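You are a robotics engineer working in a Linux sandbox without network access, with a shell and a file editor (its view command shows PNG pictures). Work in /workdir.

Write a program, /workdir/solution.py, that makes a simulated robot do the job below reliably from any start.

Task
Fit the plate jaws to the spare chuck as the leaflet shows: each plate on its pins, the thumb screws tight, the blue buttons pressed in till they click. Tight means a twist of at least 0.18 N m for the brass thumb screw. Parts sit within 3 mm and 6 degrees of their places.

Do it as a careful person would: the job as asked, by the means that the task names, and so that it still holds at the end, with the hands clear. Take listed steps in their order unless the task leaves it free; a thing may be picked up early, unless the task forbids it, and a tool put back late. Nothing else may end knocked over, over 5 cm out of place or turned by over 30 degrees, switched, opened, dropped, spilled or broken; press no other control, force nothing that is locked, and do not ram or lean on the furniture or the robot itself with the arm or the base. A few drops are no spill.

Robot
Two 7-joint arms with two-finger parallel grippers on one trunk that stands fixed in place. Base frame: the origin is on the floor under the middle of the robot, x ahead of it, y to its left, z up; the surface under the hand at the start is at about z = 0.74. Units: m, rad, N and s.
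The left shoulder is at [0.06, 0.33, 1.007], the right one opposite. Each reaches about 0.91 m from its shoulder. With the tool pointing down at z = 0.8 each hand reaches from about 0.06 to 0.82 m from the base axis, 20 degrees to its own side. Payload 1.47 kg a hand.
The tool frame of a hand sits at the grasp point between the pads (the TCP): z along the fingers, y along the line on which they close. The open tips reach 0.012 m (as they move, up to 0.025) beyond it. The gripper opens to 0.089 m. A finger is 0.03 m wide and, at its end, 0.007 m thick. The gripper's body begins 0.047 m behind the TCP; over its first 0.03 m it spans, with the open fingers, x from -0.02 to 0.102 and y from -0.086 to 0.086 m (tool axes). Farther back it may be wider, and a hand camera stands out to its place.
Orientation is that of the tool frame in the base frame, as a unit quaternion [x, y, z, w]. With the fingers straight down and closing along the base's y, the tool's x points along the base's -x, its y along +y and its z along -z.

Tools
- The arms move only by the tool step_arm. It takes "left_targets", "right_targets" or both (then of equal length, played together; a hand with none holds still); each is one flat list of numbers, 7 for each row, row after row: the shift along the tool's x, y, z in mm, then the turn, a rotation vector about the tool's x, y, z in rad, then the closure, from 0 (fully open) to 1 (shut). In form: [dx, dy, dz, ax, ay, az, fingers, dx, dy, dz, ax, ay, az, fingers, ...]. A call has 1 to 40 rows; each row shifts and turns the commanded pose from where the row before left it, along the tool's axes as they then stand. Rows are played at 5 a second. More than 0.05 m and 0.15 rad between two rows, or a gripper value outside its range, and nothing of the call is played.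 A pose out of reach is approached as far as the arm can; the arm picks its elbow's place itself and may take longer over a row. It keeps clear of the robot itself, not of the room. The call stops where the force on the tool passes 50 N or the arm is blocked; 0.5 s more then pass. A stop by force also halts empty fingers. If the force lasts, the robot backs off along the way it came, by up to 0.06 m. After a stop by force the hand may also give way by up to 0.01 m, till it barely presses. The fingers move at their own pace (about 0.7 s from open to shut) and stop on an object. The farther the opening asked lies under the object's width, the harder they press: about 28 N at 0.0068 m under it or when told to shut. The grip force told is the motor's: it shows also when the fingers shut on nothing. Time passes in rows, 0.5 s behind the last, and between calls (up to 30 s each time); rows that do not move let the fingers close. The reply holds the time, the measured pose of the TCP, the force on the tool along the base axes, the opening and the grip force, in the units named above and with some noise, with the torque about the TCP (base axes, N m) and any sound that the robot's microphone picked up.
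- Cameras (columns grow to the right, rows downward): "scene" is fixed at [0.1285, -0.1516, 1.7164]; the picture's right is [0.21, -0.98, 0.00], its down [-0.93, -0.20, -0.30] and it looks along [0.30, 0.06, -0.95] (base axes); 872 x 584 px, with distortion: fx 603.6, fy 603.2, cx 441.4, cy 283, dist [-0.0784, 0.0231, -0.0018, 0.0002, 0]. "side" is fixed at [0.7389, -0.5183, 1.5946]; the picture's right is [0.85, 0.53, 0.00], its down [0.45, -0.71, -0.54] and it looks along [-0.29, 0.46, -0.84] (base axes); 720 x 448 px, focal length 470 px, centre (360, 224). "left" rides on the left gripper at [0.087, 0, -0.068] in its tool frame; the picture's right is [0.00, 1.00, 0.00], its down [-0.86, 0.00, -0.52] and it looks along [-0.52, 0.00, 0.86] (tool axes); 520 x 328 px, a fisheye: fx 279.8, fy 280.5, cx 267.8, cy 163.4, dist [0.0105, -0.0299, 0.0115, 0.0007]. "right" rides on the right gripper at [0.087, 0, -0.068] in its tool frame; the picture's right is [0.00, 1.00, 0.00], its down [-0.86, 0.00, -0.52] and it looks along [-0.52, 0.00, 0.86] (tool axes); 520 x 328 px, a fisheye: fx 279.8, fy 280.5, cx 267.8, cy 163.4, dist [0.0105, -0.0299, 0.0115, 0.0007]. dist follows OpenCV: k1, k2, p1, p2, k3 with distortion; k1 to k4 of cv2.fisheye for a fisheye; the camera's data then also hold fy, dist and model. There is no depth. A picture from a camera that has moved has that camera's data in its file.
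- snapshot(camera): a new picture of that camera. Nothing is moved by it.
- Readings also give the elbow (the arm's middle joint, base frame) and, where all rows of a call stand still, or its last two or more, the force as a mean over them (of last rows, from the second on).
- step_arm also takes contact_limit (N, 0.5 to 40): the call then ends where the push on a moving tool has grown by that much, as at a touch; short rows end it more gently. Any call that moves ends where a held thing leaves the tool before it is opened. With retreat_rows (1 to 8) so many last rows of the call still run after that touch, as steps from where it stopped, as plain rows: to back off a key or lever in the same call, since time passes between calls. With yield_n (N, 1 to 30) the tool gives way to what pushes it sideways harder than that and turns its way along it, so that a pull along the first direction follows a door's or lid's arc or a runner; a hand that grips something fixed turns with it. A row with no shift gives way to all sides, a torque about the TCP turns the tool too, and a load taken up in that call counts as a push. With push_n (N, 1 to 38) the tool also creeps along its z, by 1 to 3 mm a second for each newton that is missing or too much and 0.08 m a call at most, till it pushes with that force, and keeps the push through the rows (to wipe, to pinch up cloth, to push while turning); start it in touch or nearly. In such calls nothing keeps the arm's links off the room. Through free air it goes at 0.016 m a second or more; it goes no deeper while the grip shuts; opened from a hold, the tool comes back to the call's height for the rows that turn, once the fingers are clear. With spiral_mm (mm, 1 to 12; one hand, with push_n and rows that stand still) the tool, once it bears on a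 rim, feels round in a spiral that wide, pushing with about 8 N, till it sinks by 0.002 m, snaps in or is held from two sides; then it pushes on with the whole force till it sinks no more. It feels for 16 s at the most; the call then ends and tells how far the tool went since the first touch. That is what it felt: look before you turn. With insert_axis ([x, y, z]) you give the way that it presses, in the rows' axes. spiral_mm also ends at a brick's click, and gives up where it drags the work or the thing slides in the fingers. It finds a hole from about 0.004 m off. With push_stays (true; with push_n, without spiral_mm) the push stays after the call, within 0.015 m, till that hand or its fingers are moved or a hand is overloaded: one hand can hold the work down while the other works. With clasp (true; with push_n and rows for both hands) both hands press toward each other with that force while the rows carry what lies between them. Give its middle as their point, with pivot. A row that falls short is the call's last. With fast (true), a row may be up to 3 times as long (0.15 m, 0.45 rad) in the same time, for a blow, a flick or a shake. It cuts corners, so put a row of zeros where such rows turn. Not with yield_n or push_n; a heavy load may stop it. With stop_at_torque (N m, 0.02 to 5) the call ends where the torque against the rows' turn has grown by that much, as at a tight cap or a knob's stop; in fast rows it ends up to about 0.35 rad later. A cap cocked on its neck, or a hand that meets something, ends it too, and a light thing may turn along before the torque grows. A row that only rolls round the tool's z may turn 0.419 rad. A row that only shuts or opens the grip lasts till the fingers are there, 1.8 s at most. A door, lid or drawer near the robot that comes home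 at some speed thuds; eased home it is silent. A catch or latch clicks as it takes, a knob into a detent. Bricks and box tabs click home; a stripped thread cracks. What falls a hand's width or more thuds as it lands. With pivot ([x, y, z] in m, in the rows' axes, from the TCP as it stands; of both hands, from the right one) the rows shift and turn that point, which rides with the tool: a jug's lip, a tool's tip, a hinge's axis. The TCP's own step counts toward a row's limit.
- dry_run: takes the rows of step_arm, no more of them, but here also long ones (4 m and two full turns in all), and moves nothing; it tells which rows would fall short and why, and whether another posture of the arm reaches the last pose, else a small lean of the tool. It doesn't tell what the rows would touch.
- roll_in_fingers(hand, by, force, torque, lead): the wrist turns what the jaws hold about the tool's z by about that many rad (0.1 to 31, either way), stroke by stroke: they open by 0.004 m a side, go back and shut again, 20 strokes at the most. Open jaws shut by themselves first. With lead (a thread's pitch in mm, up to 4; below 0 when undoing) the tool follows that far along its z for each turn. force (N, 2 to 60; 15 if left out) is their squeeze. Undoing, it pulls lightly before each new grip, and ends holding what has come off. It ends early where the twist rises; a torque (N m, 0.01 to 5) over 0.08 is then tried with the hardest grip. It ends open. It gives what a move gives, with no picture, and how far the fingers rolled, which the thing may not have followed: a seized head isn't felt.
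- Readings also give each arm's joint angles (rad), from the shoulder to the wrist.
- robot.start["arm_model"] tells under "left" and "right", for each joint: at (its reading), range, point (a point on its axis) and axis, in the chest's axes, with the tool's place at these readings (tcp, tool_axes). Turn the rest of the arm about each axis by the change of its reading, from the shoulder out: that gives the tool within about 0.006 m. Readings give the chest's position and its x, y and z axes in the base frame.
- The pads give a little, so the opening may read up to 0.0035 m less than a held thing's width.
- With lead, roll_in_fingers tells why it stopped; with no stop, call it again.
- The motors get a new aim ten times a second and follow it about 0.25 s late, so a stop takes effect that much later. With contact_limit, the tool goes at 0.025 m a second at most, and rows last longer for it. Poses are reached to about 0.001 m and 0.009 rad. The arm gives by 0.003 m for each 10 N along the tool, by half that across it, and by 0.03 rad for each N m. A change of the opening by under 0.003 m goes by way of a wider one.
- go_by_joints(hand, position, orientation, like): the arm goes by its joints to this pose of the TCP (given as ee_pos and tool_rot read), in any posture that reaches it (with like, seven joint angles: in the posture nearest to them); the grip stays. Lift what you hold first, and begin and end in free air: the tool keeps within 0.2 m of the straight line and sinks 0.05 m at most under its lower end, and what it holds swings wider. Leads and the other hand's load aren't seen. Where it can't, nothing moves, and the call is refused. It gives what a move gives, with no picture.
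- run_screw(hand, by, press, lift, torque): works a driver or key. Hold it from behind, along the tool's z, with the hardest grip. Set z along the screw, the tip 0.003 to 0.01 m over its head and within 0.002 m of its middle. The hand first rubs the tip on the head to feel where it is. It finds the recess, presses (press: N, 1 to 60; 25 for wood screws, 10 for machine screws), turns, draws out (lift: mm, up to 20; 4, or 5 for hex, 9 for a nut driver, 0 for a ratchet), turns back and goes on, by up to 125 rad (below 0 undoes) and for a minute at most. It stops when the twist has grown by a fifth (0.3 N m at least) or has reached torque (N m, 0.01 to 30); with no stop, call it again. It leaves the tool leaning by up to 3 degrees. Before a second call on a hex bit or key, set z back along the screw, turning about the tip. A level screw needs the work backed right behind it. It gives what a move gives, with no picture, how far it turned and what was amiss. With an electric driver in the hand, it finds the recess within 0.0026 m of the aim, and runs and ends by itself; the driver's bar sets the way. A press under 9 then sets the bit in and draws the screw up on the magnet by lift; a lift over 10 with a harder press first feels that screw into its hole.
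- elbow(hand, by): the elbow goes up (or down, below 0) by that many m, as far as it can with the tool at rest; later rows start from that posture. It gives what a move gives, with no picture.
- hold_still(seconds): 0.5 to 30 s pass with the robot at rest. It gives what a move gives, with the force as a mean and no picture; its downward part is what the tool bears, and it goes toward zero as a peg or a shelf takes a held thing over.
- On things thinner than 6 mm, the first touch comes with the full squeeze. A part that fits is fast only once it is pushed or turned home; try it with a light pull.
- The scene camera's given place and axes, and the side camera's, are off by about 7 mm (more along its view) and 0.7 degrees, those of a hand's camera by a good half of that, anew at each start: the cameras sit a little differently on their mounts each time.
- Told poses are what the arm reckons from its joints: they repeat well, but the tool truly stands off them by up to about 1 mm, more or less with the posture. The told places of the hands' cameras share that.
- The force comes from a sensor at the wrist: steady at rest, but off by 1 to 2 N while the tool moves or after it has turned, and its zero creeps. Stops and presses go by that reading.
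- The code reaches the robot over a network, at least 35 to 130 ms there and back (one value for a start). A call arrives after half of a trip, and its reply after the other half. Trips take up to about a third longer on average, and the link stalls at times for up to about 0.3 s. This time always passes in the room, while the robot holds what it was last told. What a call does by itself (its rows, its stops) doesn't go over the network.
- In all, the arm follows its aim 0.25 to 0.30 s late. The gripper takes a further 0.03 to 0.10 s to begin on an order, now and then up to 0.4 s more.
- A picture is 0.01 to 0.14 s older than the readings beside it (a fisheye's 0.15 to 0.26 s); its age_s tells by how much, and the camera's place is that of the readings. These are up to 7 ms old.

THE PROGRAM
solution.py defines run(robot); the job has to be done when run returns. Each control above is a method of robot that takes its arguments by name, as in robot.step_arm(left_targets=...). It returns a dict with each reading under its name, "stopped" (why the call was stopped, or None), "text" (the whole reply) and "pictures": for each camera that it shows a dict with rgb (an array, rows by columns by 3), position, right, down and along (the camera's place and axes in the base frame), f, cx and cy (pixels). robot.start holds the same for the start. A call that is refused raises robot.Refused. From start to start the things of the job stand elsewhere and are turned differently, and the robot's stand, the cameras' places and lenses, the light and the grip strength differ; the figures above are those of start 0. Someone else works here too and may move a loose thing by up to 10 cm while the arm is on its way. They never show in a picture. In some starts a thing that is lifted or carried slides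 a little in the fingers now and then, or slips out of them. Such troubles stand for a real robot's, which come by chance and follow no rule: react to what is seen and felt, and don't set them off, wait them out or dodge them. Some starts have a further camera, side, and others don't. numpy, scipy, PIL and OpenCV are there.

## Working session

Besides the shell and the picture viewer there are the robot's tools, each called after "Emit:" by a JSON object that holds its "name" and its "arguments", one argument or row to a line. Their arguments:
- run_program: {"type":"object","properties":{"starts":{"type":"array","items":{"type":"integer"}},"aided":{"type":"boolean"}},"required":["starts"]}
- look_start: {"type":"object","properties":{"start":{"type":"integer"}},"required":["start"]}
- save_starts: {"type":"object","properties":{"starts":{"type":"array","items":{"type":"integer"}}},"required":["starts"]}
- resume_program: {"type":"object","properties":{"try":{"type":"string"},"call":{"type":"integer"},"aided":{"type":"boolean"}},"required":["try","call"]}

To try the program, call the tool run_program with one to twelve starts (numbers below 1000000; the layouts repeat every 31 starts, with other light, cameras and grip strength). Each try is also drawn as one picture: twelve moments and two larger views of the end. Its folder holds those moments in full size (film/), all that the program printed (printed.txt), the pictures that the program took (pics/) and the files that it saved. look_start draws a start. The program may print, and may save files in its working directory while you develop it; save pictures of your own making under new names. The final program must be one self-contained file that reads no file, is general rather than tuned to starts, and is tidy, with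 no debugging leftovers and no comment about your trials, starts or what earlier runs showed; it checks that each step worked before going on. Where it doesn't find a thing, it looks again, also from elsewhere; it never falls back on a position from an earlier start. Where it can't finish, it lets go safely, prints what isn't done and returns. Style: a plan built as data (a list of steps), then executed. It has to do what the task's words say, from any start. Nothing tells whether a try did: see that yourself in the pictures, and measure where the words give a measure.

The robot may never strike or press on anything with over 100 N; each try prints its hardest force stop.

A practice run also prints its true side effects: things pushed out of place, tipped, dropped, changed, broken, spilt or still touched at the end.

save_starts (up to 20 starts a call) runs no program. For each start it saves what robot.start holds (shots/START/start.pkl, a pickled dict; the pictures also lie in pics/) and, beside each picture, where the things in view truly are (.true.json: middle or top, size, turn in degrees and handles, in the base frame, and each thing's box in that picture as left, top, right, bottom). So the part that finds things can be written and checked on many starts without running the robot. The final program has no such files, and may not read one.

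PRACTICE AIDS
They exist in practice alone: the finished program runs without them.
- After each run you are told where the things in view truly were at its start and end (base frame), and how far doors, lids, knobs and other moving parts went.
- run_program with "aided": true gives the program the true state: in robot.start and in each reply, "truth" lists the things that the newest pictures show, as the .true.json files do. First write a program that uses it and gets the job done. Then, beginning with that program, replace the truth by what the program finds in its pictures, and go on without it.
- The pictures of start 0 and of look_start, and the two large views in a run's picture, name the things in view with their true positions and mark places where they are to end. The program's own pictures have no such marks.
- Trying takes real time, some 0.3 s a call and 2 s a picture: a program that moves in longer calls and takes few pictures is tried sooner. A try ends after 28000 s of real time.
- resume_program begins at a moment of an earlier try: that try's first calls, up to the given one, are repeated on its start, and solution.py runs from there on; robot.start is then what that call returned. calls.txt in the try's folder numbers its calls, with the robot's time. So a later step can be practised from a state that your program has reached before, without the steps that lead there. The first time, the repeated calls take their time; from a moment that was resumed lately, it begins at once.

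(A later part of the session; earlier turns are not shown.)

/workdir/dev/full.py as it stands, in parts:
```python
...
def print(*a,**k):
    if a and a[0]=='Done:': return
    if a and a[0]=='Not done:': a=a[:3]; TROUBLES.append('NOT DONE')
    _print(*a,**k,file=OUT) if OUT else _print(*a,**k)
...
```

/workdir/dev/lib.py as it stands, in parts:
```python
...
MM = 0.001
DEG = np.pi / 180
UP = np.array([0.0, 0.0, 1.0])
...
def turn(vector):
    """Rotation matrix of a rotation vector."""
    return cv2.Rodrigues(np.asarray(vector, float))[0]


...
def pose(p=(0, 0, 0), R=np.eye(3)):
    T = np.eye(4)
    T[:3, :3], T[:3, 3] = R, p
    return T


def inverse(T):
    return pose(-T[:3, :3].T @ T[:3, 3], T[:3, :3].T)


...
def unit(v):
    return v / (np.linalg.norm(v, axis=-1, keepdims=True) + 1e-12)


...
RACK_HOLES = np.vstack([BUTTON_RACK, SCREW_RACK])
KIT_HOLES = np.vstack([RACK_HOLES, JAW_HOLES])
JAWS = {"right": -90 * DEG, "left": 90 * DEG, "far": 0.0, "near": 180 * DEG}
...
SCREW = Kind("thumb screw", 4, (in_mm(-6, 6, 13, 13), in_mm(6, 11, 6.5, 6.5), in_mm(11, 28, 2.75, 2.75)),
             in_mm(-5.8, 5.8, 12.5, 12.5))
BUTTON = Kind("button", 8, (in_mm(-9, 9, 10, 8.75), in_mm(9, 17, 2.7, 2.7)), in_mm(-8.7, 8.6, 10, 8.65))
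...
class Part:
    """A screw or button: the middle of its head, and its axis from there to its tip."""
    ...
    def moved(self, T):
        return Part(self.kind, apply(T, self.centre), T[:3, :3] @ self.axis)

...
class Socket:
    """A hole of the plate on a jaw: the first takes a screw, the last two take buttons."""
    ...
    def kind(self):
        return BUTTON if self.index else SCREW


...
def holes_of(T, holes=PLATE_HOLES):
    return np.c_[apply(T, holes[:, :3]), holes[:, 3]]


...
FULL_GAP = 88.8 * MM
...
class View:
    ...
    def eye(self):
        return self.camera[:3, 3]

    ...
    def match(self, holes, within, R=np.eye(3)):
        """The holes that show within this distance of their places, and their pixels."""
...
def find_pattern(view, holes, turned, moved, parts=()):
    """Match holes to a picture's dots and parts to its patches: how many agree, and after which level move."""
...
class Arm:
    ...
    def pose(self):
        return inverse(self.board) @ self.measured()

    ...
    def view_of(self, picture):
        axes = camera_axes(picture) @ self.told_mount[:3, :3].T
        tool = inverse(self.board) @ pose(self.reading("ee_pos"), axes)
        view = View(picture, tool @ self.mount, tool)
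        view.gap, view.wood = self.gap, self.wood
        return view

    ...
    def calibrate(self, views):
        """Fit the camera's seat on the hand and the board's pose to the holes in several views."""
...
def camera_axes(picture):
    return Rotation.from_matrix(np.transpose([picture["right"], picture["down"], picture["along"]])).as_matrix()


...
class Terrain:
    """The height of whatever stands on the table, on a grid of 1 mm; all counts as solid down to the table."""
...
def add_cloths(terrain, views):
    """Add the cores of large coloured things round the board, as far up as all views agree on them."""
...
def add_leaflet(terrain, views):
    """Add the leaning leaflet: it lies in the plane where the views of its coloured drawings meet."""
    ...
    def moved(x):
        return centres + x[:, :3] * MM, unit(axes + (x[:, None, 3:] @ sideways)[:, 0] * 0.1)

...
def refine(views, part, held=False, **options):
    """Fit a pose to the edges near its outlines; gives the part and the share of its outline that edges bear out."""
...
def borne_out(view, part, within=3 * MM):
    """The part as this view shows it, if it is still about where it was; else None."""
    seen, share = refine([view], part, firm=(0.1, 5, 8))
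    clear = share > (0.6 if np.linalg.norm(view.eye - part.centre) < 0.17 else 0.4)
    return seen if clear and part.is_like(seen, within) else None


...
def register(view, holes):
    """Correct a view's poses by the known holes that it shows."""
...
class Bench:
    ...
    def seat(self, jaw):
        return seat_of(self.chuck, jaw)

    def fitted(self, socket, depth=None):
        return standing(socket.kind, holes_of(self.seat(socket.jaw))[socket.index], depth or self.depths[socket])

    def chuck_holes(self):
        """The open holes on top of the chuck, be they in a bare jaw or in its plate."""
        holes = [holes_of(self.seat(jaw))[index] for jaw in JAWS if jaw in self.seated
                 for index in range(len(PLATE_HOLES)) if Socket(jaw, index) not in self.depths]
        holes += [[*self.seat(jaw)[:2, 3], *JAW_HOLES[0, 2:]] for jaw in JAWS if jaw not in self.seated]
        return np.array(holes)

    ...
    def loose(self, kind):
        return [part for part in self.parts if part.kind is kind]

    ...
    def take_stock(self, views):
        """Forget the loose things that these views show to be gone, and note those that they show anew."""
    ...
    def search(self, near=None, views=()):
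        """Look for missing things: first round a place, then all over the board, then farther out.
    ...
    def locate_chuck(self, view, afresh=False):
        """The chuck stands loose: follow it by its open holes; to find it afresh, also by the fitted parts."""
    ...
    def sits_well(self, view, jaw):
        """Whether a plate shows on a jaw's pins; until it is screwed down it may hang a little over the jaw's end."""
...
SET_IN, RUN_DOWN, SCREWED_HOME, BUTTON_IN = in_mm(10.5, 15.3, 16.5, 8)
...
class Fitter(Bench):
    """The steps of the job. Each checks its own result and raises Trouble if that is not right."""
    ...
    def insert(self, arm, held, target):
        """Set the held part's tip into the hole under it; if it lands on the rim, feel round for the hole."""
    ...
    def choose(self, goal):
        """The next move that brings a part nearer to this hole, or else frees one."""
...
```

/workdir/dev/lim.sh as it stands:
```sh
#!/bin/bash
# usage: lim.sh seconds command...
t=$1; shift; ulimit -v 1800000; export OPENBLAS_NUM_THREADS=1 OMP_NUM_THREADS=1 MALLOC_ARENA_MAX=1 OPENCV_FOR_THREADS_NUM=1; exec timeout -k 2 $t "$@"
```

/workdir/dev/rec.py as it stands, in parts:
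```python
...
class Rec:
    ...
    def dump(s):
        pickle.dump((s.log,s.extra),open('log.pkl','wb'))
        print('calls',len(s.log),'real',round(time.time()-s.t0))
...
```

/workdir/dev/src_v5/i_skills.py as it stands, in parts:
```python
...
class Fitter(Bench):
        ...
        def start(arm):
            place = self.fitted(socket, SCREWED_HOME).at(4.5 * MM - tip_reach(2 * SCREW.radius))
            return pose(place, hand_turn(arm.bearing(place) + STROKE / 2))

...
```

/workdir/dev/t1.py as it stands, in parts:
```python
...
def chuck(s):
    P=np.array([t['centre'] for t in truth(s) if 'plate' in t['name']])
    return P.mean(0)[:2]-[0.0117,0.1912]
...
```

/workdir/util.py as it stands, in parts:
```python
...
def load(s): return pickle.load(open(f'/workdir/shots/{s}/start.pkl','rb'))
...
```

View /workdir/v/a.png

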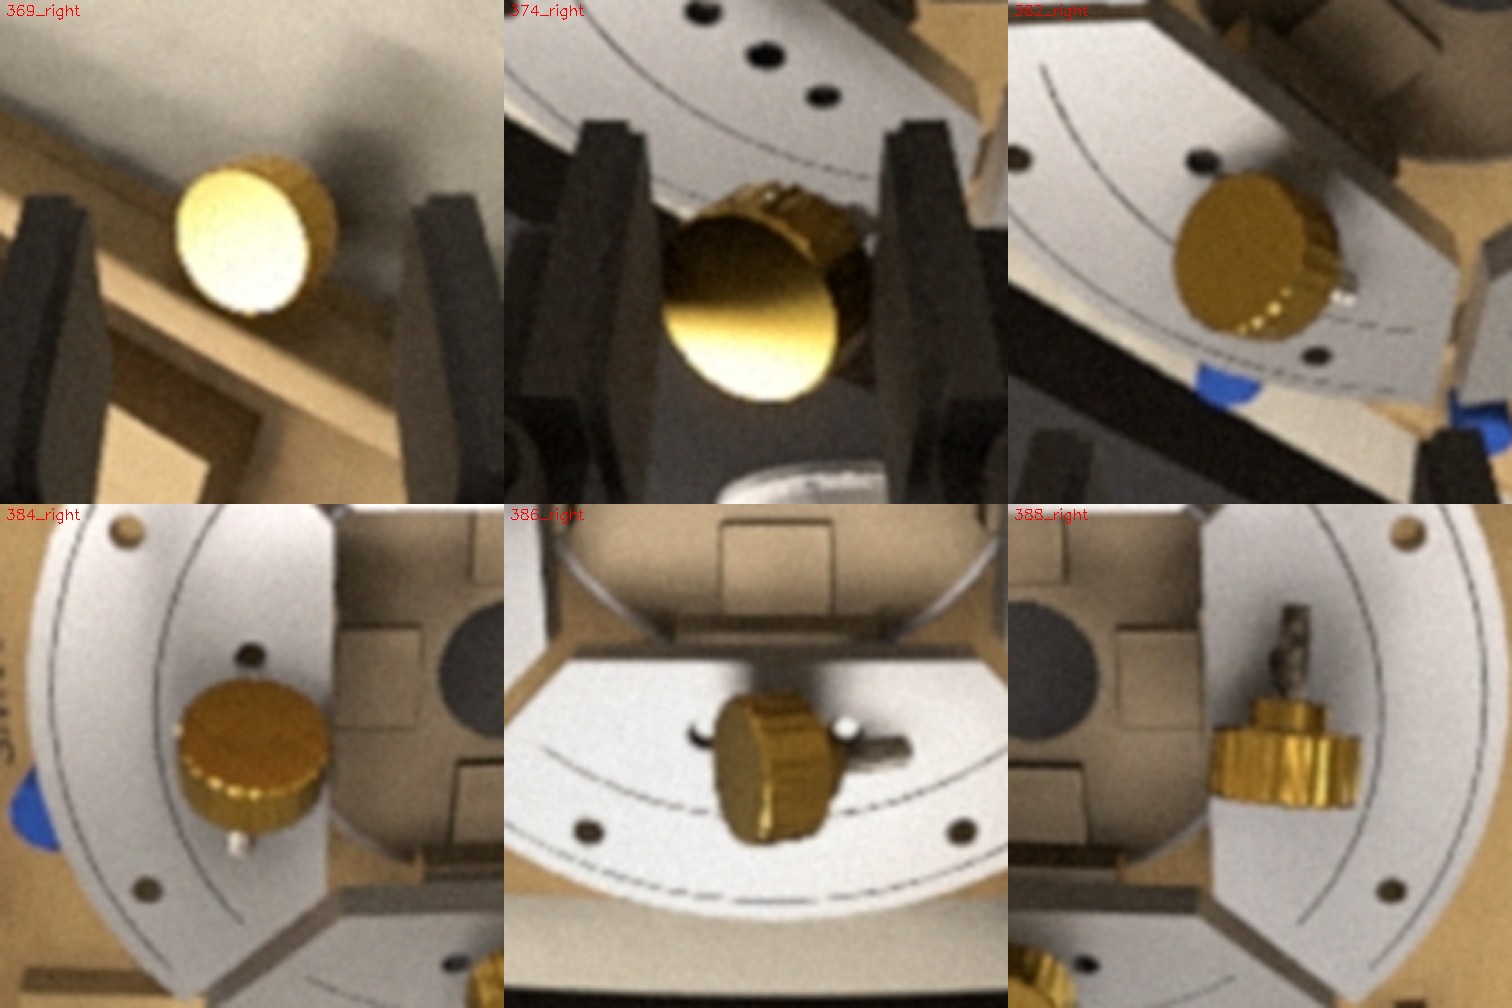

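```bash
cd /workdir && sed -n 1,215p src/g_grips.py
```

```text
# ---------------------------------------------------------------- choosing how to hold a part

BENDS = np.arange(-170, 181, 10) * DEG
OFFSETS = np.array([[x, 0, -depth] for x, depth in
                    product(range(-16, 17, 2), (-9.5, -7.7, -5.5, -3.5, -1.5, 0.5, 2, 3.5, 5.5))]) * MM
STEEPEST = 70 * DEG
FINGER_PLAY = 9 * MM


def skin(rings, step):
    """Points on the sides of a body, given the corners of its cross sections."""
    def between(a, b):
        return np.linspace(a, b, int(np.linalg.norm(b - a, axis=-1).max() / step) + 2)

    return np.vstack([between(ring[k - 1], ring[k]) for pair in zip(rings, rings[1:])
                      for ring in between(*pair) for k in range(len(ring))])


def box_rings(*sections):
    """Cross sections along the tool's z, each given as z, x from, x to and half its width in mm."""
    return np.array([[[x0, -y, z], [x1, -y, z], [x1, y, z], [x0, y, z]] for z, x0, x1, y in sections]) * MM


HAND_BODY = np.vstack([skin(rings, 9 * MM) for rings in (
    box_rings((-43, 0, 0, 54), (-43, -24, 24, 54), (-75, -28, 28, 54), (-100, -39, 39, 48), (-215, -46, 46, 46)),
    box_rings((-80, -35, -35, 20), (-80, -60, -35, 20), (-122, -60, -35, 20)),
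    box_rings((-62, 90, 94, 30), (-73, 25, 100, 30), (-86, 25, 106, 30), (-125, 25, 80, 30)))])


@cache
def hand_points(narrow, wide):
    """A few points on the finger tips, and points on the whole hand, as the fingers move between two openings."""
    rings = finger_rings(narrow)
    rings[:, 2:] = finger_rings(wide)[:, 2:]
    face = rings[0].copy()
    face[2:] = rings[0, 1::-1]
    tips, fingers = skin([face, rings[0]], 4 * MM), np.vstack([skin(rings[:4], 4 * MM), skin(rings[3:], 7 * MM)])
    tips, fingers = (np.unique(np.vstack([points, points * [1, -1, 1]]).round(6), axis=0) for points in (tips, fingers))
    return tips[::3], np.vstack([tips, fingers, HAND_BODY])


def way_out(poses):
    """The steepest way out from round a part: square to the line on which the fingers close."""
    closing = poses[..., :3, 1]
    return unit(UP - closing * closing[..., 2:])


def room_score(margins):
    return np.where(margins > 0, np.interp(margins, Terrain.MARGINS, (-6, -3, -1.5, -0.5, 0)), -np.inf)


@dataclass(eq=False)
class Holds:
    """Ways to pinch a part, in the tool's frame: its axis by bend; its centre and a score by bend and offset."""
    width: float
    axes: np.ndarray
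    centres: np.ndarray
    firmness: np.ndarray

    @classmethod
    def pinching(cls, kind, width, axes, along, contacts, doubt=0):
        """The holds at a place along the axis; contacts are the points round it that the pads could touch."""
        reach = tip_reach(width)
        middles = OFFSETS + reach * UP
        touched = middles[:, None] + contacts[:, None]
        inside = np.minimum(PAD_HALF_WIDTH - np.abs(touched[..., 0]), reach - touched[..., 2])
        surfaces = np.array([Part(kind, -along * axis, axis).slices().reshape(-1, 3) for axis in axes])
        too_wide = np.where(np.abs(surfaces[..., 1]) > width / 2 + 0.5 * MM, surfaces[..., 2], np.inf).min(axis=1)
        usable = (inside.max(axis=-1) > 2.5 * MM) & (too_wide[:, None] + OFFSETS[:, 2] > MM)
        firmness = np.where(usable, 8 * np.sqrt(ramp(inside, 0, 4 * MM).mean(axis=-1)) - 8 - doubt, -np.inf)
        return cls(width, axes, middles - along * axes[:, None], firmness)

    def turns(self, part):
        """The turns of the hand, by bend and by roll about the part's axis."""
        def frames(sides, axes):
            sides, axes = np.broadcast_arrays(sides, axes)
            return np.stack([np.cross(sides, axes), sides, axes], axis=-1)

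        level = unit(np.cross(UP, part.axis) + [0, 1e-6, 0])
        rolled = frames(circle(24) @ [level, np.cross(part.axis, level)], part.axis)
        return rolled @ np.swapaxes(frames(unit(np.cross(self.axes, [1e-6, 1, 0])), self.axes), 1, 2)[:, None]


@cache
def holds_for(kind):
    """A part is held across its head; in tight places also askew, across its shank or by the faces of its head."""
    (t0, t1, radius, _), (s0, s1, thin, _) = kind.sections[0], kind.sections[-1]
    bent, line = np.c_[np.sin(BENDS), 0 * BENDS, np.cos(BENDS)], np.linspace(-0.45, 0.45, 9)[:, None]
    ring = np.insert(circle(12), 1, 0, axis=1) * 0.85 * radius
    head = Holds.pinching(kind, 2 * radius, bent, 0, bent[:, None] * line * (t1 - t0))
    return (head,
            *(replace(head, axes=unit(bent + [0, askew, 0]), firmness=head.firmness - 1) for askew in (-0.17, 0.17)),
            Holds.pinching(kind, 2 * thin, bent, (s0 + s1) / 2, bent[:, None] * line * (s1 - s0), 2),
            Holds.pinching(kind, t1 - t0, np.array([[0, 1.0, 0], [0, -1.0, 0]]), 0, np.array([ring, ring]), 1))


class Grips:
    """The poses of one hand round a part, scored by bend, offset and roll.

    The costly checks are made only for those that would be chosen.
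    """

    def __init__(self, arm, terrain, part, holds):
        self.arm, self.terrain, self.part, self.holds, self.turns = arm, terrain, part, holds, holds.turns(part)
        tips, self.body = hand_points(holds.width, holds.width + FINGER_PLAY)
        tilts, rolls = np.arccos(np.clip(-self.turns[..., 2, 2], -1, 1)), np.abs(self.turns[..., 2, 1])
        twists = wrap(hand_yaw(self.turns) - arm.bearing(part.centre))
        self.ease = -(tilts / (60 * DEG)) ** 2 - (tilts / (55 * DEG)) ** 6 - 3 * rolls - 0.02 * twists ** 2
        fair = (tilts < STEEPEST) & (rolls < 0.75) & (self.turns[..., 2, 0] > -0.66)
        fair = fair[:, None] & np.isfinite(holds.firmness)[..., None]
        self.scores, self.checked = np.full(fair.shape, -np.inf, np.float32), set()
        some = np.nonzero(fair)
        poses = self.poses(*some)
        self.score(*some, poses, terrain.clearance(poses, tips))

    def poses(self, bend, offsets, roll):
        poses = np.tile(np.eye(4), (len(offsets), 1, 1))
        poses[:, :3, :3] = self.turns[bend, roll]
        poses[:, :3, 3] = self.part.centre - (poses[:, :3, :3] @ self.holds.centres[bend, offsets, :, None])[..., 0]
        return poses

    def score(self, bend, offsets, roll, poses, margins):
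        self.scores[bend, offsets, roll] = self.ease[bend, roll] - 4 * self.arm.distrust(poses) + room_score(margins)

    def check(self, bend, offset):
        """Check the best roll for this hold; gives its pose if that had been done before."""
        roll = self.scores[bend, offset].argmax()
        if (bend, roll) in self.checked:
            return self.poses(bend, [offset], roll)[0]
        self.checked.add((bend, roll))
        offsets = np.flatnonzero(np.isfinite(self.scores[bend, :, roll]))
        poses = self.poses(bend, offsets, roll)
        margins = self.terrain.clearance(poses, self.body)
        for back in in_mm(8, 20, 40) if abs(poses[0, 2, 1]) > 0.03 else ():
            margins = np.minimum(margins, self.terrain.clearance(shifted(poses, back * way_out(poses)), self.body))
        if margins.any() and not self.arm.can_work_at(poses[margins.argmax()], self.terrain):
            margins = 0 * margins
        self.score(bend, offsets, roll, poses, margins)
        return None


def best_hold(values, least, *ends):
    """The hold that scores best with its grips at each end: the score and the poses, or None under the least score."""
    while True:
        totals = values + sum(grips.scores.max(axis=2) for grips in ends)
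        best = np.unravel_index(totals.argmax(), totals.shape)
        if totals[best] <= least:
            return None
        poses = [grips.check(*best) for grips in ends]
        if all(T is not None for T in poses):
            return totals[best], *poses


def set_down(kind, place, axis):
    """A part with this axis just over a flat place."""
    return Part(kind, place + (MM - Part(kind, np.zeros(3), axis).slices()[..., 2].min()) * UP, axis)


@dataclass
class Move:
    risk: float
    arm: Arm
    part: Part
    grip: np.ndarray
    put: np.ndarray
    width: float
    target: Part
    rest: Part


class Router:
    """Finds the least risky way for a part to a hole. On the way it may be set down at stops, to be gripped anew."""
    LEAST, EASY, MOST = 3.0, 8.5, 70.0
    # At the racks' edges, where a steep hand has room: x, y and the direction of the part's tip.
    FLAT_PLACES = ((89, -232, 90), (-21, -249, 90), (-73, -249, 90), (-110, -161, 0), (-110, -213, 0), (89, -138, -90))

    def __init__(self, arms, terrain, goal):
        self.arms, self.terrain, self.goal, self.known = arms, terrain, goal, {}
        kind = goal.kind

        def crowding(place, reach):
            around = place[:2] + np.vstack([circle(32) * r for r in np.arange(0, reach, 3 * MM)])
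            return np.mean(terrain.height(around) > place[2] + MM)

        holes = [hole for hole in (SCREW_RACK if kind is SCREW else RACK_HOLES) if not crowding(hole, 18 * MM)]
        holes.sort(key=lambda hole: crowding(hole, 70 * MM))
        stands, beds, tops = [standing(kind, hole, 0.6 * (kind.tip - kind.shoulder)) for hole in holes], [], []
        for x, y, heading in self.FLAT_PLACES:
            place = np.array([x * MM, y * MM, (SCREW_RACK if x > 30 else BUTTON_RACK)[0, 2]])
            tip = turn(heading * DEG * UP)[:, 0]
            if not crowding(place + 8 * MM * tip, 24 * MM):
                bed, top = set_down(kind, place, tip), set_down(kind, place + 5 * MM * tip, UP)
                beds.append((bed, bed, set_down(kind, place - 3 * MM * tip, unit(tip + 0.47 * UP))))
                tops.append((top, top))
        # A stop is the pose in which the part comes to rest, then the poses in which it may be let go.
        self.stops = [(stand, stand) for stand in stands], beds, tops

    def remembered(self, make, *key):
            self.known[key] = make(*key)

    def move(self, part, target, most):
        """The best single move under this risk; the head's sides and the first arm are preferred."""
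        best, bend = None, 21 * DEG if target is self.goal else np.pi
        for holds, arm in product(holds_for(part.kind)[:1 if target.lean < 45 * DEG else None], self.arms):
            values = np.where(holds.axes[:, 2:] >= np.cos(bend), holds.firmness, -np.inf) - self.LEAST
            ends = [self.remembered(Grips, arm, self.terrain, part, holds)] if values.max() > -most else []
            if ends and best_hold(values, -most, *ends):
                found = best_hold(values, -most, *ends, self.remembered(Grips, arm, self.terrain, target, holds))
                if found:
                    best, most = Move(-found[0], arm, part, *found[1:], holds.width, target, target), -found[0] - 2.5
        return best

    def route(self, part, levels=3, direct=True):
```

```bash
cd /workdir && sed -n 110,218p src/e_parts.py; sed -n 215,250p src/g_grips.py; sed -n 140,165p src/b_view.py; grep -n "def add_plate" -A14 src/d_terrain.py; grep -n "def overhangs" -A8 src/d_terrain.py
```

```text
def is_in_hole(part, ground):
    tip = part.at(part.kind.tip)
    return part.lean < 25 * DEG and np.linalg.norm(ground.holes[:, :2] - tip[:2], axis=1).min() < 4 * MM


def is_perched(part, ground):
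    """Whether an upright part hangs by its head on an edge; from there it may topple by itself and roll away."""
    tip = part.at(part.kind.tip)
    return part.lean < 20 * DEG and not is_in_hole(part, ground) and tip[2] > ground.height(tip) + 3 * MM


def rest_gap(part, ground):
    """How far the part floats over what it rests on; below 0, how far it sinks in."""
    rings = part.slices(5)
    points = (rings[:-1] if is_in_hole(part, ground) else rings).reshape(-1, 3)
    gaps = points[:, 2:] - ground.height(points[:, None, :2] + circle(8) * 3 * MM)
    return float(np.clip(0, gaps.min(), gaps.max(axis=1).min()))


def refine(views, part, held=False, **options):
    """Fit a pose to the edges near its outlines; gives the part and the share of its outline that edges bear out."""
    for within in (2.5 * MM, 1.5 * MM):
        edges = np.vstack([edges_in(view, part, which, within, held) for view in views
                           for which in (0, 1 if (part.centre - view.eye) @ part.axis > 0 else 2)])
        if len(edges) < 12:
            return part, 0.0
        edges = edges[np.argsort(edges[:, 7], kind="stable")]
        centres, axes, agreement = fit_outline(part.kind, part.centre[None], part.axis[None], edges, 5, **options)
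        part = Part(part.kind, centres[0], axes[0])
    return part, agreement[0] @ np.where(edges[:, 7] == 0, 1, 0.4) / (SPOKES * len(views))


def fit_part(views, kind, centre, ground):
    """The pose that best explains the colour patch at this place, and how well it does."""
    rough = Part(kind, centre, -UP)
    edges = np.vstack([edges_in(view, rough, 0) for view in views])
    if len(edges) < 24:
        return rough, 0.0
    axes = unit(np.vstack([-UP, np.c_[circle(5), -np.ones(5)], np.c_[circle(8)[:4], np.zeros(4)]]))
    centres, axes, agreement = fit_outline(kind, np.tile(centre, (len(axes), 1)), axes, edges[::1 + len(edges) // 130])
    order, starts = np.argsort(-agreement.mean(axis=1)), []
    for k in order:
        if (agreement[k].mean() > agreement[order[0]].mean() - 0.12 and len(starts) < 2
                and all(abs(axes[k] @ other.axis) < 0.96 for other in starts)):
            starts.append(Part(kind, centres[k], axes[k]))
    fits = [(*refine(views, Part(kind, start.centre, sense * start.axis)), 0) for start in starts for sense in (1, -1)]
    fits += [(*refine(views, Part(kind, starts[0].centre, axis), firm=(0.02, 0.02, 1000)), 0.04) for axis in (UP, -UP)]

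    def merit(fit):
        part, share, bonus = fit
        floating = np.clip(abs(rest_gap(part, ground)) - 1.5 * MM, 0, 6 * MM)
        return share + bonus + 0.5 * shank_shown(views, part) - 40 * floating

    return max(fits, key=merit)[:2]


def showing(views, part, ground):
    """The views that have a free sight of the part's head."""
    def free(view):
        pixel = view.project(part.centre)
        sight = part.centre + np.linspace(15 * MM, 120 * MM, 22)[:, None] * unit(view.eye - part.centre)
        return (view.inside(pixel, 8) and sample(view.fingers(), pixel[None])[0] == 0
                and np.all(sight[:, 2] > ground.height(sight)))

    return [view for view in views if free(view)]


def borne_out(view, part, within=3 * MM):
    """The part as this view shows it, if it is still about where it was; else None."""
    seen, share = refine([view], part, firm=(0.1, 5, 8))
    clear = share > (0.6 if np.linalg.norm(view.eye - part.centre) < 0.17 else 0.4)
    return seen if clear and part.is_like(seen, within) else None


def find_parts(views, kind, ground, places, known):
    """The parts of this kind, other than the known ones, that two or more views show near these places."""
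    def explain(part):
        for view, row in zip(views, votes):
            sight = part.centre - view.eye
            row[np.linalg.norm(np.cross(unit(places - view.eye), sight), axis=1) < kind.radius + 4 * MM] = 0

    votes = np.array([view.votes(kind, places) for view in views])
    keep = votes.sum(axis=0) > 0.9
    votes, places, found = votes[:, keep], places[keep], []
    for part in known:
        explain(part)
    while votes.size and votes.sum(axis=0).max() > 0.9:
        best = votes.sum(axis=0).argmax()
        rough = Part(kind, places[best], -UP)
        voters = [view for view, vote in zip(views, votes[:, best]) if vote > 0.25]
        dazzled = [view for view in showing(views, rough, ground)
                   if view not in voters and sample(view.gray, view.project(rough.centre[None]))[0] > 205]
        part, share = fit_part(voters + dazzled, kind, rough.centre, ground) if len(voters) > 1 else (rough, 0)
        good = share + 0.25 * np.sort(votes[:, best])[-3:].mean() > 0.62 and abs(rest_gap(part, ground)) < 8 * MM
        votes[:, np.linalg.norm(places - rough.centre, axis=1) < 12 * MM] = 0
        if good and all(np.linalg.norm(part.centre - other.centre) > 15 * MM for other in known + found):
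            part.axis = next((axis for axis in (UP, -UP) if angle_between(part.axis, axis) < 4 * DEG), part.axis)
            found.append(part)
            explain(part)
    return found


def places_over(ground, low, high):
    """Places on a grid between two corners where the middle of a head could be."""
    grid = np.stack(np.meshgrid(*(np.arange(a, b, 4 * MM) for a, b in zip(low, high))), axis=-1).reshape(-1, 2)
    return np.vstack([np.c_[grid, ground.height(grid) + lift] for lift in np.arange(6, 36, 5.5) * MM])


    def route(self, part, levels=3, direct=True):
        """The first move of the best way by so many levels of stops, with the risk of the whole way; or None."""
        best = self.move(part, self.goal, self.MOST) if direct else None
        for level, stops in enumerate(self.stops[:levels]):
            tried = 0
            for rest, *targets in stops:
                if tried == 2 or (best and best.risk < (2 * level + 2) * self.LEAST + 1):
                    break
                onward = self.remembered(self.route, rest, level, level == 0)
                for target in targets[:1 if part.lean < 120 * DEG else 2] if onward else ():
                    move = self.move(part, target, (best.risk - 1 if best else self.MOST) - onward.risk)
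                    if move:
                        best = replace(move, risk=move.risk + onward.risk, rest=rest)
                tried += bool(onward and best)
        return best


# ---------------------------------------------------------------- choosing how to hold a plate

def plate_grip(offset, tilt, side):
    """The tool's pose in a plate's frame: the fingers across it, with their lowest corners just over its underside."""
    reach = tip_reach(PLATE_WIDTH) * np.cos(tilt) + PAD_HALF_WIDTH * np.sin(tilt)
    return pose([PLATE_MIDDLE, offset, reach + 2 * MM - PLATE_THICKNESS], hand_turn(side * 90 * DEG, tilt))


PLATE_OPENING = PLATE_WIDTH + FINGER_PLAY
PLATE_GRIPS = np.array([plate_grip(offset, tilt * DEG, side)
                        for tilt, offset, side in product((0, 20, 40), in_mm(0, 10, -10, 20, -20), (1, -1))])
# The plain grips are good for setting a plate on its pins; the others only get it out of tight places.
PLAIN_GRIPS = PLATE_GRIPS[:6]


def awkwardness(grips):
    return np.abs(grips[..., 1, 3]) / (7 * MM) + 5 * grips[..., 2, 0]


                 and np.median(gray[:, 2] / (gray[:, -1] + 1)) < 0.85)
        return self.project(centre) if clean else None

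    def match(self, holes, within, R=np.eye(3)):
        """The holes that show within this distance of their places, and their pixels."""
        kept, pixels = [], []
        for index, hole in enumerate(holes):
            centre, sight = hole[:3], hole[:3] - self.eye
            if -np.dot(unit(sight), R[:, 2]) < 0.45 or not self.inside(self.project(centre)):
                continue
            starts = [centre]
            if len(self.dots()):
                rays = self.ray(self.dots())
                places = self.eye + rays * (sight @ R[:, 2] / np.minimum(rays @ R[:, 2], -1e-3))[:, None]
                nearest = places[np.linalg.norm(places - centre, axis=1).argmin()]
                if np.linalg.norm(nearest - centre) < within:
                    starts.insert(0, nearest)
            for start in starts:
                pixel = self.rim(start, hole[3], R)
                if pixel is not None and np.linalg.norm(np.cross(self.ray(pixel), sight)) < within:
                    kept.append(index)
                    pixels.append(pixel)
                    break
        return np.array(kept, int), np.array(pixels).reshape(-1, 2)


41:    def add_plate(self, plate, berth=0.0):
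42-        outline = apply(plate, PLATE_OUTLINE)
43-        for strip in np.array_split(outline[np.argsort(outline[:, 2])], 1 + int(np.ptp(outline[:, 2]) / (4 * MM))):
44-            higher = outline[outline[:, 2] >= strip[0, 2]]
45-            self.add((higher[:, None, :2] + circle(8) * berth).reshape(-1, 2), strip[-1, 2])
46-
47-    def add_chuck(self, chuck, jaws=JAWS):
48-        self.add(chuck[:2, 3] + circle(32) * CHUCK_RADIUS, CHUCK_TOP)
49-        for seat in (seat_of(chuck, jaw) for jaw in jaws):
50-            self.add(apply(seat, JAW_OUTLINE), JAW_TOP)
51-            for pin in holes_of(seat)[1:3]:
52-                self.add(pin[:2] + circle(8) * pin[3], JAW_TOP + PIN_HEIGHT)
53-
54-    def overhangs(self, points):
55-        """Whether a jaw or a plate on it would stop these low points on their way straight up."""
54:    def overhangs(self, points):
55-        """Whether a jaw or a plate on it would stop these low points on their way straight up."""
56-        around = points[:, None, :2] + circle(8) * 3 * MM
57-        return points[:, 2].min() < CHUCK_TOP - 10 * MM and self.height(around).max() > 70 * MM
58-
59-    def room(self, points):
60-        """The widest margin that each point keeps sideways, and a part of it upwards; 0 if none."""
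61-        if self.grown is None:
62-            discs = [cv2.getStructuringElement(cv2.MORPH_ELLIPSE, (2 * round(margin / MM) + 1,) * 2)
```

```bash
cd /workdir && cat > dev/fin.py <<'EOF'
# offline replay of pictures of a final-build run
import sys,json,glob,pickle,os,re
sys.path.insert(0,'/workdir'); sys.path.insert(0,'/workdir/dev')
import lib; from lib import *
from util import save,up
np.set_printoptions(precision=2,suppress=True,linewidth=200)
class Fake:
    class Refused(Exception): pass
    def __init__(s,start): s.start=start
def names(run):
    r=[(int(m[1]),m[2]) for p in glob.glob(f'/workdir/runs/{run}/pics/*.png') if (m:=re.search(r'(\d+)_(left|right)\.png',p))]
    return sorted(r)
def picture(run,n,side):
    p=json.load(open(f'/workdir/runs/{run}/pics/{n:03d}_{side}.json'))
    p['rgb']=cv2.cvtColor(cv2.imread(f'/workdir/runs/{run}/pics/{n:03d}_{side}.png'),cv2.COLOR_BGR2RGB); return p
def view(f,run,n,side,gap=FULL_GAP):
    arm=getattr(f,side); p=picture(run,n,side)
    T=pose(p['position'],camera_axes(p))@inverse(arm.told_mount)
    arm.reply={**arm.reply,f'{side}_ee_pos':T[:3,3],f'{side}_finger_gap':gap}
    return arm.view_of(p)
def bench(run,stock=False):
    s=int(run.split('start')[1]); start=pickle.load(open(f'/workdir/shots/{s if os.path.exists(f"/workdir/shots/{s}") else s%31}/start.pkl','rb'))
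    f=Fitter(Fake(start)); N=names(run)[2:]
    v=view(f,run,0,'right'); score,found=find_pattern(v,KIT_HOLES,turned=40,moved=0.5)
    assert score>=7
    f.left.board=f.right.board=f.right.board@found
    k=next(i for i,(n,s) in enumerate(N) if s=='left'); m=next(i for i,(n,s) in enumerate(N) if i>k and (s=='right' or i>=k+6))
    views=[]
    for arm,own in ((f.right,N[:k]),(f.left,N[k:m])):
        arm.board=f.right.board
        own=[view(f,run,*x) for x in own]; arm.calibrate(own); views+=own
    f.calibrated=True
    if stock:
        add_cloths(f.ground,views); add_leaflet(f.ground,views); f.take_stock(views)
    return f,views
def pd(p): return '%s%s lean %d h %d'%(p.kind.name[:2],(p.centre*1e3).round(1),p.lean/DEG,np.arctan2(p.axis[1],p.axis[0])/DEG)
EOF
cat > dev/t60.py <<'EOF'
from fin import *
run='043_start1000'
f,views=bench(run,True)
print(f.right.board[:3,3]); [print(pd(p)) for p in f.parts]
f.plates=[]; f.seated=set(JAWS); f.depths={Socket(j,0):SET_IN for j in ('right','left','far')}
pickle.dump((f.right.board,f.right.mount,f.right.wood,f.left.board,f.left.mount,f.left.wood,f.ground.heights,[(p.kind.name,p.centre,p.axis) for p in f.parts]),open('/workdir/dev/s1000.pkl','wb'))
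v=view(f,run,369,'right',0.035)
scr=min(f.loose(SCREW),key=lambda p:-p.centre[0]); print('screw',pd(scr),'in tool',scr.moved(inverse(v.tool)).axis, pd(borne_out(v,scr)))
v=view(f,run,374,'right',0.027)
exp=f.fitted(Socket('near',0),SET_IN-28*MM); held=exp.moved(inverse(v.tool)); print('held',held.centre*1e3,held.axis)
for firm in (15,3,1):
    seen,share=refine([v],exp,held=True,firm=(0.5,0.5,firm)); s=seen.moved(inverse(v.tool)); print(firm,share,s.centre*1e3,s.axis)
f.parts=[p for p in f.parts if p.kind is BUTTON]
N=names(run); vs=[view(f,run,*x) for x in N if 384<=x[0]<=395]
for w in vs: register(w,np.vstack([RACK_HOLES,f.chuck_holes()]))
f.take_stock(vs); [print(pd(p)) for p in f.parts]
goal=f.fitted(Socket('near',0),SET_IN)
import time; t=time.time()
try:
    m=f.choose(goal); print(m.risk,pd(m.target),m.arm.side,m.width)
except Trouble as e: print(e)
print(time.time()-t)
for x in N:
    if x[0]>=384 and x[0]<700:
        w=view(f,run,*x)
        if np.linalg.norm(w.eye[:2])<0.15:
            ok=f.sits_well(w,'near'); print(x,ok,w.match(holes_of(f.seat('near')),2*MM)[0],end=' | ')
EOF
cd dev && ./lim.sh 300 python t60.py
```

```text
[ 0.39 -0.01  0.74]
bu[  53.3 -112.9   28.8] lean 0 h -180
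bu[-103.9  -45.1   28.5] lean 0 h -180
bu[-149.1  -79.1   16.7] lean 0 h -180
bu[ 108.3 -114.9   28.9] lean 0 h -180
bu[ 93.3 -56.9  28.8] lean 0 h -180
bu[  91.6 -268.1   28.6] lean 0 h -180
bu[  43.  -301.6    9.1] lean 81 h 91
bu[ -34.7 -302.5    8.6] lean 83 h 90
th[129.3   3.5  26.6] lean 68 h 8
th[-154.9 -171.4   27.3] lean 0 h -180
th[ 185.5 -238.    28. ] lean 0 h -180
th[-146.3 -238.1   27.7] lean 0 h -180
screw th[ 185.5 -238.    28. ] lean 0 h -180 in tool [-0.33  0.48  0.81] th[ 184.7 -238.4   28. ] lean 0 h -83
held [-11.83  -0.21  18.81] [0.17 0.   0.99]
15 0.48774525687627185 [-7.91  0.67 15.75] [ 0.25 -0.03  0.97]
3 0.4990400125794217 [-7.96  0.69 15.86] [ 0.26 -0.02  0.97]
1 0.5017429956230551 [-7.98  0.69 15.85] [ 0.26 -0.02  0.96]
bu[ -47.3 -135.6   33. ] lean 0 h -180
bu[ -99.1 -134.4   33.7] lean 0 h -180
bu[ 117.4 -150.3   42.8] lean 0 h -180
bu[ -48.2 -242.4   30.9] lean 0 h -180
th[-54.1   0.7  95.2] lean 64 h -94
bu[-103.9  -45.1   28.5] lean 0 h -180
bu[-149.1  -79.1   16.7] lean 0 h -180
bu[ 108.3 -114.9   28.9] lean 0 h -180
bu[ 93.3 -56.9  28.8] lean 0 h -180
bu[  91.6 -268.1   28.6] lean 0 h -180
bu[  43.  -301.6    9.1] lean 81 h 91
bu[ -34.7 -302.5    8.6] lean 83 h 90
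4.794068316335782 th[-54.    0.   99.3] lean 0 h -180 left 0.026000000000000002
0.10997629165649414
(384, 'right') True [1 3 4] | (386, 'right') False [3 4] | (388, 'right') False [3 4] | (391, 'right') False [3 4] | (393, 'right') False [3 4] | (395, 'right') True [1 3 4] | (399, 'left') False [3 4] | (401, 'left') False [3 4] | (403, 'left') False [3 4] | (405, 'left') False [3 4] | (407, 'left') False [3 4] | (410, 'right') False [3 4] | (412, 'right') False [3 4] | (415, 'right') False [3 4] | (418, 'right') False [3 4] | (420, 'right') False [3 4] | (423, 'left') False [3 4] | (425, 'left') False [3 4] | (427, 'left') False [3 4] | (429, 'left') True [1 3 4] | (431, 'left') False [3 4] | (433, 'left') False [3 4] | (436, 'left') True [1 2 3 4] | (438, 'left') False [3 4] | (442, 'left') False [3 4] | (451, 'right') False [] | (455, 'right') False [3 4] | (459, 'right') False [3 4] | (461, 'right') False [2 3 4] | (466, 'right') False [3 4] | (475, 'left') False [2 4] | (477, 'left') False [3 4] | (479, 'left') True [1 3 4] | (481, 'left') False [3 4] | (518, 'left') False [3 4] | (533, 'right') False [] | (537, 'right') False [3 4] | (545, 'right') False [3 4] | (547, 'right') True [2 3 4] | (549, 'right') False [3 4] | (556, 'left') True [2 3 4] | (558, 'left') False [3 4] | (560, 'left') True [1 3 4] | (562, 'left') True [1 3 4] | (598, 'left') False [3 4] | (614, 'right') False [] | (618, 'right') False [3 4] | (622, 'right') False [3 4] | (624, 'right') False [3 4] | (628, 'right') False [3 4] | (635, 'left') False [4] | (638, 'left') False [3 4] | (642, 'left') True [1 3 4] | (644, 'left') True [1 3 4] | (680, 'left') False [3 4] | (698, 'right') False [] | 
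```

```bash
cd /workdir/dev && cat > t61.py <<'EOF'
from fin import *
run='043_start1000'
N=[x for x in names(run) if x[0]>0]
C=[l.split() for l in open(f'/workdir/runs/{run}/calls.txt')]; S=[c for c in C if c[3]=='snapshot']
print(len(N),len(S))
B=np.array([0.385,-0.014,0.74])
for x,c in zip(N,S):
    if 369<=x[0]<=720:
        p=json.load(open(f'/workdir/runs/{run}/pics/{x[0]:03d}_{x[1]}.json'))
        e=np.array(p['position'])-B; a=np.array(p['along']); t=e+a*(0.025-e[2])/a[2]
        print('%d%s c%s (%d,%d;%d)'%(x[0],x[1][0],c[0],t[0]*1e3,t[1]*1e3,e[2]*1e3),end=' | ')
EOF
./lim.sh 100 python t61.py
```

```text
326 326
369r c329 (211,-228;176) | 374r c334 (-79,-26;196) | 382r c341 (-114,-60;209) | 384r c343 (-53,0;251) | 386r c345 (-52,0;252) | 388r c347 (-52,0;252) | 391r c350 (1,0;269) | 393r c352 (0,0;270) | 395r c354 (1,0;269) | 399l c357 (4,2;270) | 401l c359 (2,1;270) | 403l c361 (2,4;270) | 405l c363 (0,2;270) | 407l c365 (3,1;270) | 410r c368 (0,1;269) | 412r c370 (0,0;270) | 415r c373 (1,0;271) | 418r c375 (0,0;270) | 420r c377 (2,-1;270) | 423l c380 (2,3;268) | 425l c382 (0,1;270) | 427l c384 (5,1;270) | 429l c386 (-3,-7;251) | 431l c388 (0,-4;252) | 433l c390 (1,-5;250) | 436l c392 (0,-6;314) | 438l c394 (0,-5;314) | 442l c398 (-3,-4;315) | 449r c405 (19,-228;294) | 451r c407 (-70,-199;239) | 453r c409 (109,-198;239) | 455r c411 (18,-19;304) | 457r c413 (90,-109;289) | 459r c415 (-58,-110;290) | 461r c417 (99,-9;267) | 466r c421 (-69,-10;267) | 468r c423 (21,-221;293) | 473l c428 (12,201;303) | 475l c430 (3,-39;272) | 477l c432 (2,4;294) | 479l c434 (0,-67;247) | 481l c436 (0,-27;220) | 483l c438 (10,162;298) | 489r c443 (-69,-359;299) | 491r c445 (150,-339;299) | 495r c449 (170,-178;314) | 499r c453 (-148,-150;274) | 501r c455 (151,-340;298) | 503r c457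 (-69,-361;299) | 511l c465 (-81,132;266) | 514l c467 (129,131;266) | 516l c469 (172,34;314) | 518l c471 (-146,62;274) | 523l c476 (133,291;292) | 525l c478 (-76,291;293) | 531r c484 (19,-228;293) | 533r c486 (-70,-201;238) | 535r c488 (109,-198;239) | 537r c490 (18,-18;303) | 543r c495 (90,-110;289) | 545r c497 (-58,-108;289) | 547r c499 (101,-9;267) | 549r c501 (-70,-10;266) | 551r c503 (19,-220;293) | 554l c506 (12,201;301) | 556l c508 (3,-38;270) | 558l c510 (2,4;294) | 560l c512 (0,-67;247) | 562l c514 (0,-28;220) | 564l c516 (9,161;299) | 567r c519 (-69,-358;299) | 572r c523 (149,-338;299) | 574r c525 (170,-179;313) | 578r c529 (-149,-149;275) | 582r c533 (152,-340;300) | 584r c535 (-69,-361;299) | 592l c543 (-79,132;267) | 594l c545 (129,131;266) | 596l c547 (172,35;313) | 598l c549 (-147,63;275) | 604l c554 (133,291;292) | 606l c556 (-75,290;291) | 612r c562 (19,-230;293) | 614r c564 (-70,-199;240) | 616r c566 (109,-198;238) | 618r c568 (19,-19;304) | 620r c570 (91,-108;290) | 622r c572 (-59,-109;289) | 624r c574 (100,-12;266) | 628r c578 (-69,-10;266) | 630r c580 (21,-220;292) | 633l c583 (14,201;303) | 635l c585 (3,-39;271) | 638l c587 (2,4;294) | 642l c591 (0,-67;247) | 644l c593 (0,-28;220) | 646l c595 (8,161;298) | 651r c600 (-70,-360;298) | 653r c602 (149,-338;299) | 657r c606 (169,-179;314) | 661r c610 (-149,-149;274) | 663r c612 (150,-341;298) | 665r c614 (-69,-360;298) | 674l c622 (-80,130;266) | 676l c624 (130,132;266) | 678l c626 (172,35;314) | 680l c628 (-146,64;274) | 685l c633 (132,290;294) | 689l c637 (-76,290;293) | 696r c644 (19,-229;293) | 698r c646 (-69,-199;239) | 700r c648 (110,-198;239) | 702r c650 (18,-19;304) | 707r c655 (89,-108;290) | 709r c657 (-59,-109;289) | 712r c659 (100,-10;266) | 714r c661 (-69,-11;267) | 716r c663 (20,-221;293) |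 719l c666 (13,200;302) | 
```

```bash
cd /workdir/dev && cat > t62.py <<'EOF'
from fin import *
import time
run='043_start1000'
def state():
    f=Fitter(Fake(pickle.load(open('/workdir/shots/1000/start.pkl','rb'))))
    f.right.board,f.right.mount,f.right.wood,f.left.board,f.left.mount,f.left.wood,h,parts=pickle.load(open('/workdir/dev/s1000.pkl','rb'))
    f.ground=Terrain(h); f.calibrated=True
    f.seated=set(JAWS); f.depths={Socket(j,0):SET_IN for j in ('right','left','far')}
    return f
if __name__=='__main__':
    f=state(); N=names(run)
    vs=[view(f,run,*x) for x in N if 384<=x[0]<=388]
    for w in vs: register(w,np.vstack([RACK_HOLES,f.chuck_holes()]))
    f.take_stock(vs); [print(pd(p)) for p in f.parts]
    goal=f.fitted(Socket('near',0),SET_IN)
    part=f.loose(SCREW)[0]
    for dz in (0,-2,-4):
      for dl in (0,10):
        p=Part(SCREW,part.centre+dz*MM*UP,turn(dl*DEG*unit(np.cross(-UP,part.axis)))@part.axis)
        f.parts=[p]+f.loose(BUTTON); t=time.time()
        try:
            m=f.choose(goal); print(pd(p),'->',round(m.risk,1),pd(m.target),m.arm.side,m.width)
        except Trouble as e: print(pd(p),e)
    f=state()
    for x in N:
        if 391<=x[0]<=427:
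            w=view(f,run,*x); f.locate_chuck(w,True)
            print(x,f.chuck[:2,3]*1e3,f.sits_well(w,'near'),[bool(borne_out(w,f.fitted(s))) for s in f.depths])
EOF
./lim.sh 200 python t62.py
```

```text
bu[-148.1  -78.8   17.3] lean 0 h -180
bu[ -99.  -134.1   34. ] lean 0 h -180
bu[ -47.2 -135.6   33.1] lean 0 h -180
bu[-103.5  -44.8   28.8] lean 0 h -180
th[-54.    0.7  95.5] lean 64 h -94
th[-54.    0.7  95.5] lean 64 h -94 -> 4.8 th[-54.    0.   99.3] lean 0 h -180 left 0.026000000000000002
th[-54.    0.7  95.5] lean 74 h -94 -> 5.7 th[-54.    0.   99.3] lean 0 h -180 left 0.026000000000000002
th[-54.    0.7  93.5] lean 64 h -94 -> 4.9 th[-54.    0.   99.3] lean 0 h -180 left 0.026000000000000002
th[-54.    0.7  93.5] lean 74 h -94 -> 5.8 th[-54.    0.   99.3] lean 0 h -180 left 0.026000000000000002
th[-54.    0.7  91.5] lean 64 h -94 -> 6.3 th[-54.    0.   99.3] lean 0 h -180 left 0.026000000000000002
th[-54.    0.7  91.5] lean 74 h -94 -> 7.2 th[-54.    0.   99.3] lean 0 h -180 left 0.026000000000000002
(391, 'right') [ 0.79 -0.28] False [True, True, True]
(393, 'right') [ 0.92 -0.32] False [True, True, True]
(395, 'right') [ 0.64 -0.76] False [True, True, True]
(399, 'left') [-0.08 -0.35] False [True, True, False]
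(401, 'left') [0.18 0.07] True [True, False, True]
(403, 'left') [-0.18 -0.49] False [True, True, True]
(405, 'left') [0.19 0.3 ] False [True, True, True]
(407, 'left') [0.   0.32] False [True, True, True]
(410, 'right') [ 0.71 -0.5 ] False [True, True, False]
(412, 'right') [ 0.64 -0.14] True [True, True, True]
(415, 'right') [ 0.66 -0.13] False [True, True, True]
(418, 'right') [ 0.74 -0.1 ] False [True, False, True]
(420, 'right') [ 0.43 -0.35] False [True, True, True]
(423, 'left') [ 0.2  -0.41] False [True, True, True]
(425, 'left') [-0.29  0.04] False [True, True, True]
(427, 'left') [-0.01  0.02] False [True, True, True]
```

```bash
cd /workdir && md5sum solution.py && cd dev && cat > t63.py <<'EOF'
from t62 import *
rng=np.random.default_rng(0)
f=state(); goal=f.fitted(Socket('near',0),SET_IN)
for lean,h,dz in [(64,-94,0),(116,86,0),(90,-94,0),(90,86,0),(0,0,0),(15,-94,-3),(25,-94,0),(40,-94,0),(180,0,0),(64,0,0),(64,180,0),(64,45,0),(64,-94,-7)]:
    axis=np.array([np.sin(lean*DEG)*np.cos(h*DEG),np.sin(lean*DEG)*np.sin(h*DEG),-np.cos(lean*DEG)])
    p=Part(SCREW,np.array([-54,0.7,95.5+dz])*MM,axis); f.parts=[p]; t=time.time()
    try:
        m=f.choose(goal); print(pd(p),'->',round(m.risk,1),pd(m.target),m.arm.side,round(m.width,3),'%.1fs'%(time.time()-t))
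    except Trouble as e: print(pd(p),e,'%.1fs'%(time.time()-t))
# the state as the program would have had it: all buttons known, stock taken from the three views
f=state(); *_,parts=pickle.load(open('/workdir/dev/s1000.pkl','rb'))
N=names(run)
vs=[view(f,run,*x) for x in N if x[0] in (355,357,359,363,365)]
for w in vs: register(w,np.vstack([RACK_HOLES,f.chuck_holes()]))
f.take_stock(vs[:3]); print('after first hover'); [print('  ',pd(p)) for p in f.loose(SCREW)]
EOF
./lim.sh 250 python t63.py
```

```text
723d1bcd8d2dfecbf1645443a9b80357  solution.py
th[-54.    0.7  95.5] lean 64 h -94 -> 4.7 th[-54.    0.   99.3] lean 0 h -180 left 0.026 0.1s
th[-54.    0.7  95.5] lean 116 h 86 -> 14.3 th[  89.  -232.    47.9] lean 90 h 90 right 0.026 0.2s
th[-54.    0.7  95.5] lean 90 h -94 -> 12.0 th[  60.4 -220.    51.7] lean 0 h -180 right 0.026 0.2s
th[-54.    0.7  95.5] lean 90 h 86 -> 12.1 th[  60.4 -220.    51.7] lean 0 h -180 right 0.026 0.2s
th[-54.    0.7  95.5] lean 0 h 0 -> 3.9 th[-54.    0.   99.3] lean 0 h -180 right 0.026 0.1s
th[-54.    0.7  92.5] lean 14 h -94 -> 3.9 th[-54.    0.   99.3] lean 0 h -180 right 0.026 0.1s
th[-54.    0.7  95.5] lean 25 h -94 -> 3.9 th[-54.    0.   99.3] lean 0 h -180 right 0.026 0.1s
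th[-54.    0.7  95.5] lean 40 h -94 -> 4.0 th[-54.    0.   99.3] lean 0 h -180 right 0.026 0.1s
th[-54.    0.7  95.5] lean 180 h 0 -> 15.9 th[  89.  -235.    49.2] lean 115 h 90 right 0.026 0.5s
th[-54.    0.7  95.5] lean 64 h 0 -> 4.7 th[-54.    0.   99.3] lean 0 h -180 right 0.026 0.1s
th[-54.    0.7  95.5] lean 64 h 180 -> 4.8 th[-54.    0.   99.3] lean 0 h -180 right 0.026 0.1s
th[-54.    0.7  95.5] lean 64 h 44 -> 4.8 th[-54.    0.   99.3] lean 0 h -180 left 0.026 0.1s
th[-54.    0.7  88.5] lean 64 h -94 -> 7.8 th[-54.    0.   99.3] lean 0 h -180 left 0.026 0.1s
after first hover
   th[ 184.5 -238.4   29.7] lean 135 h -125
```

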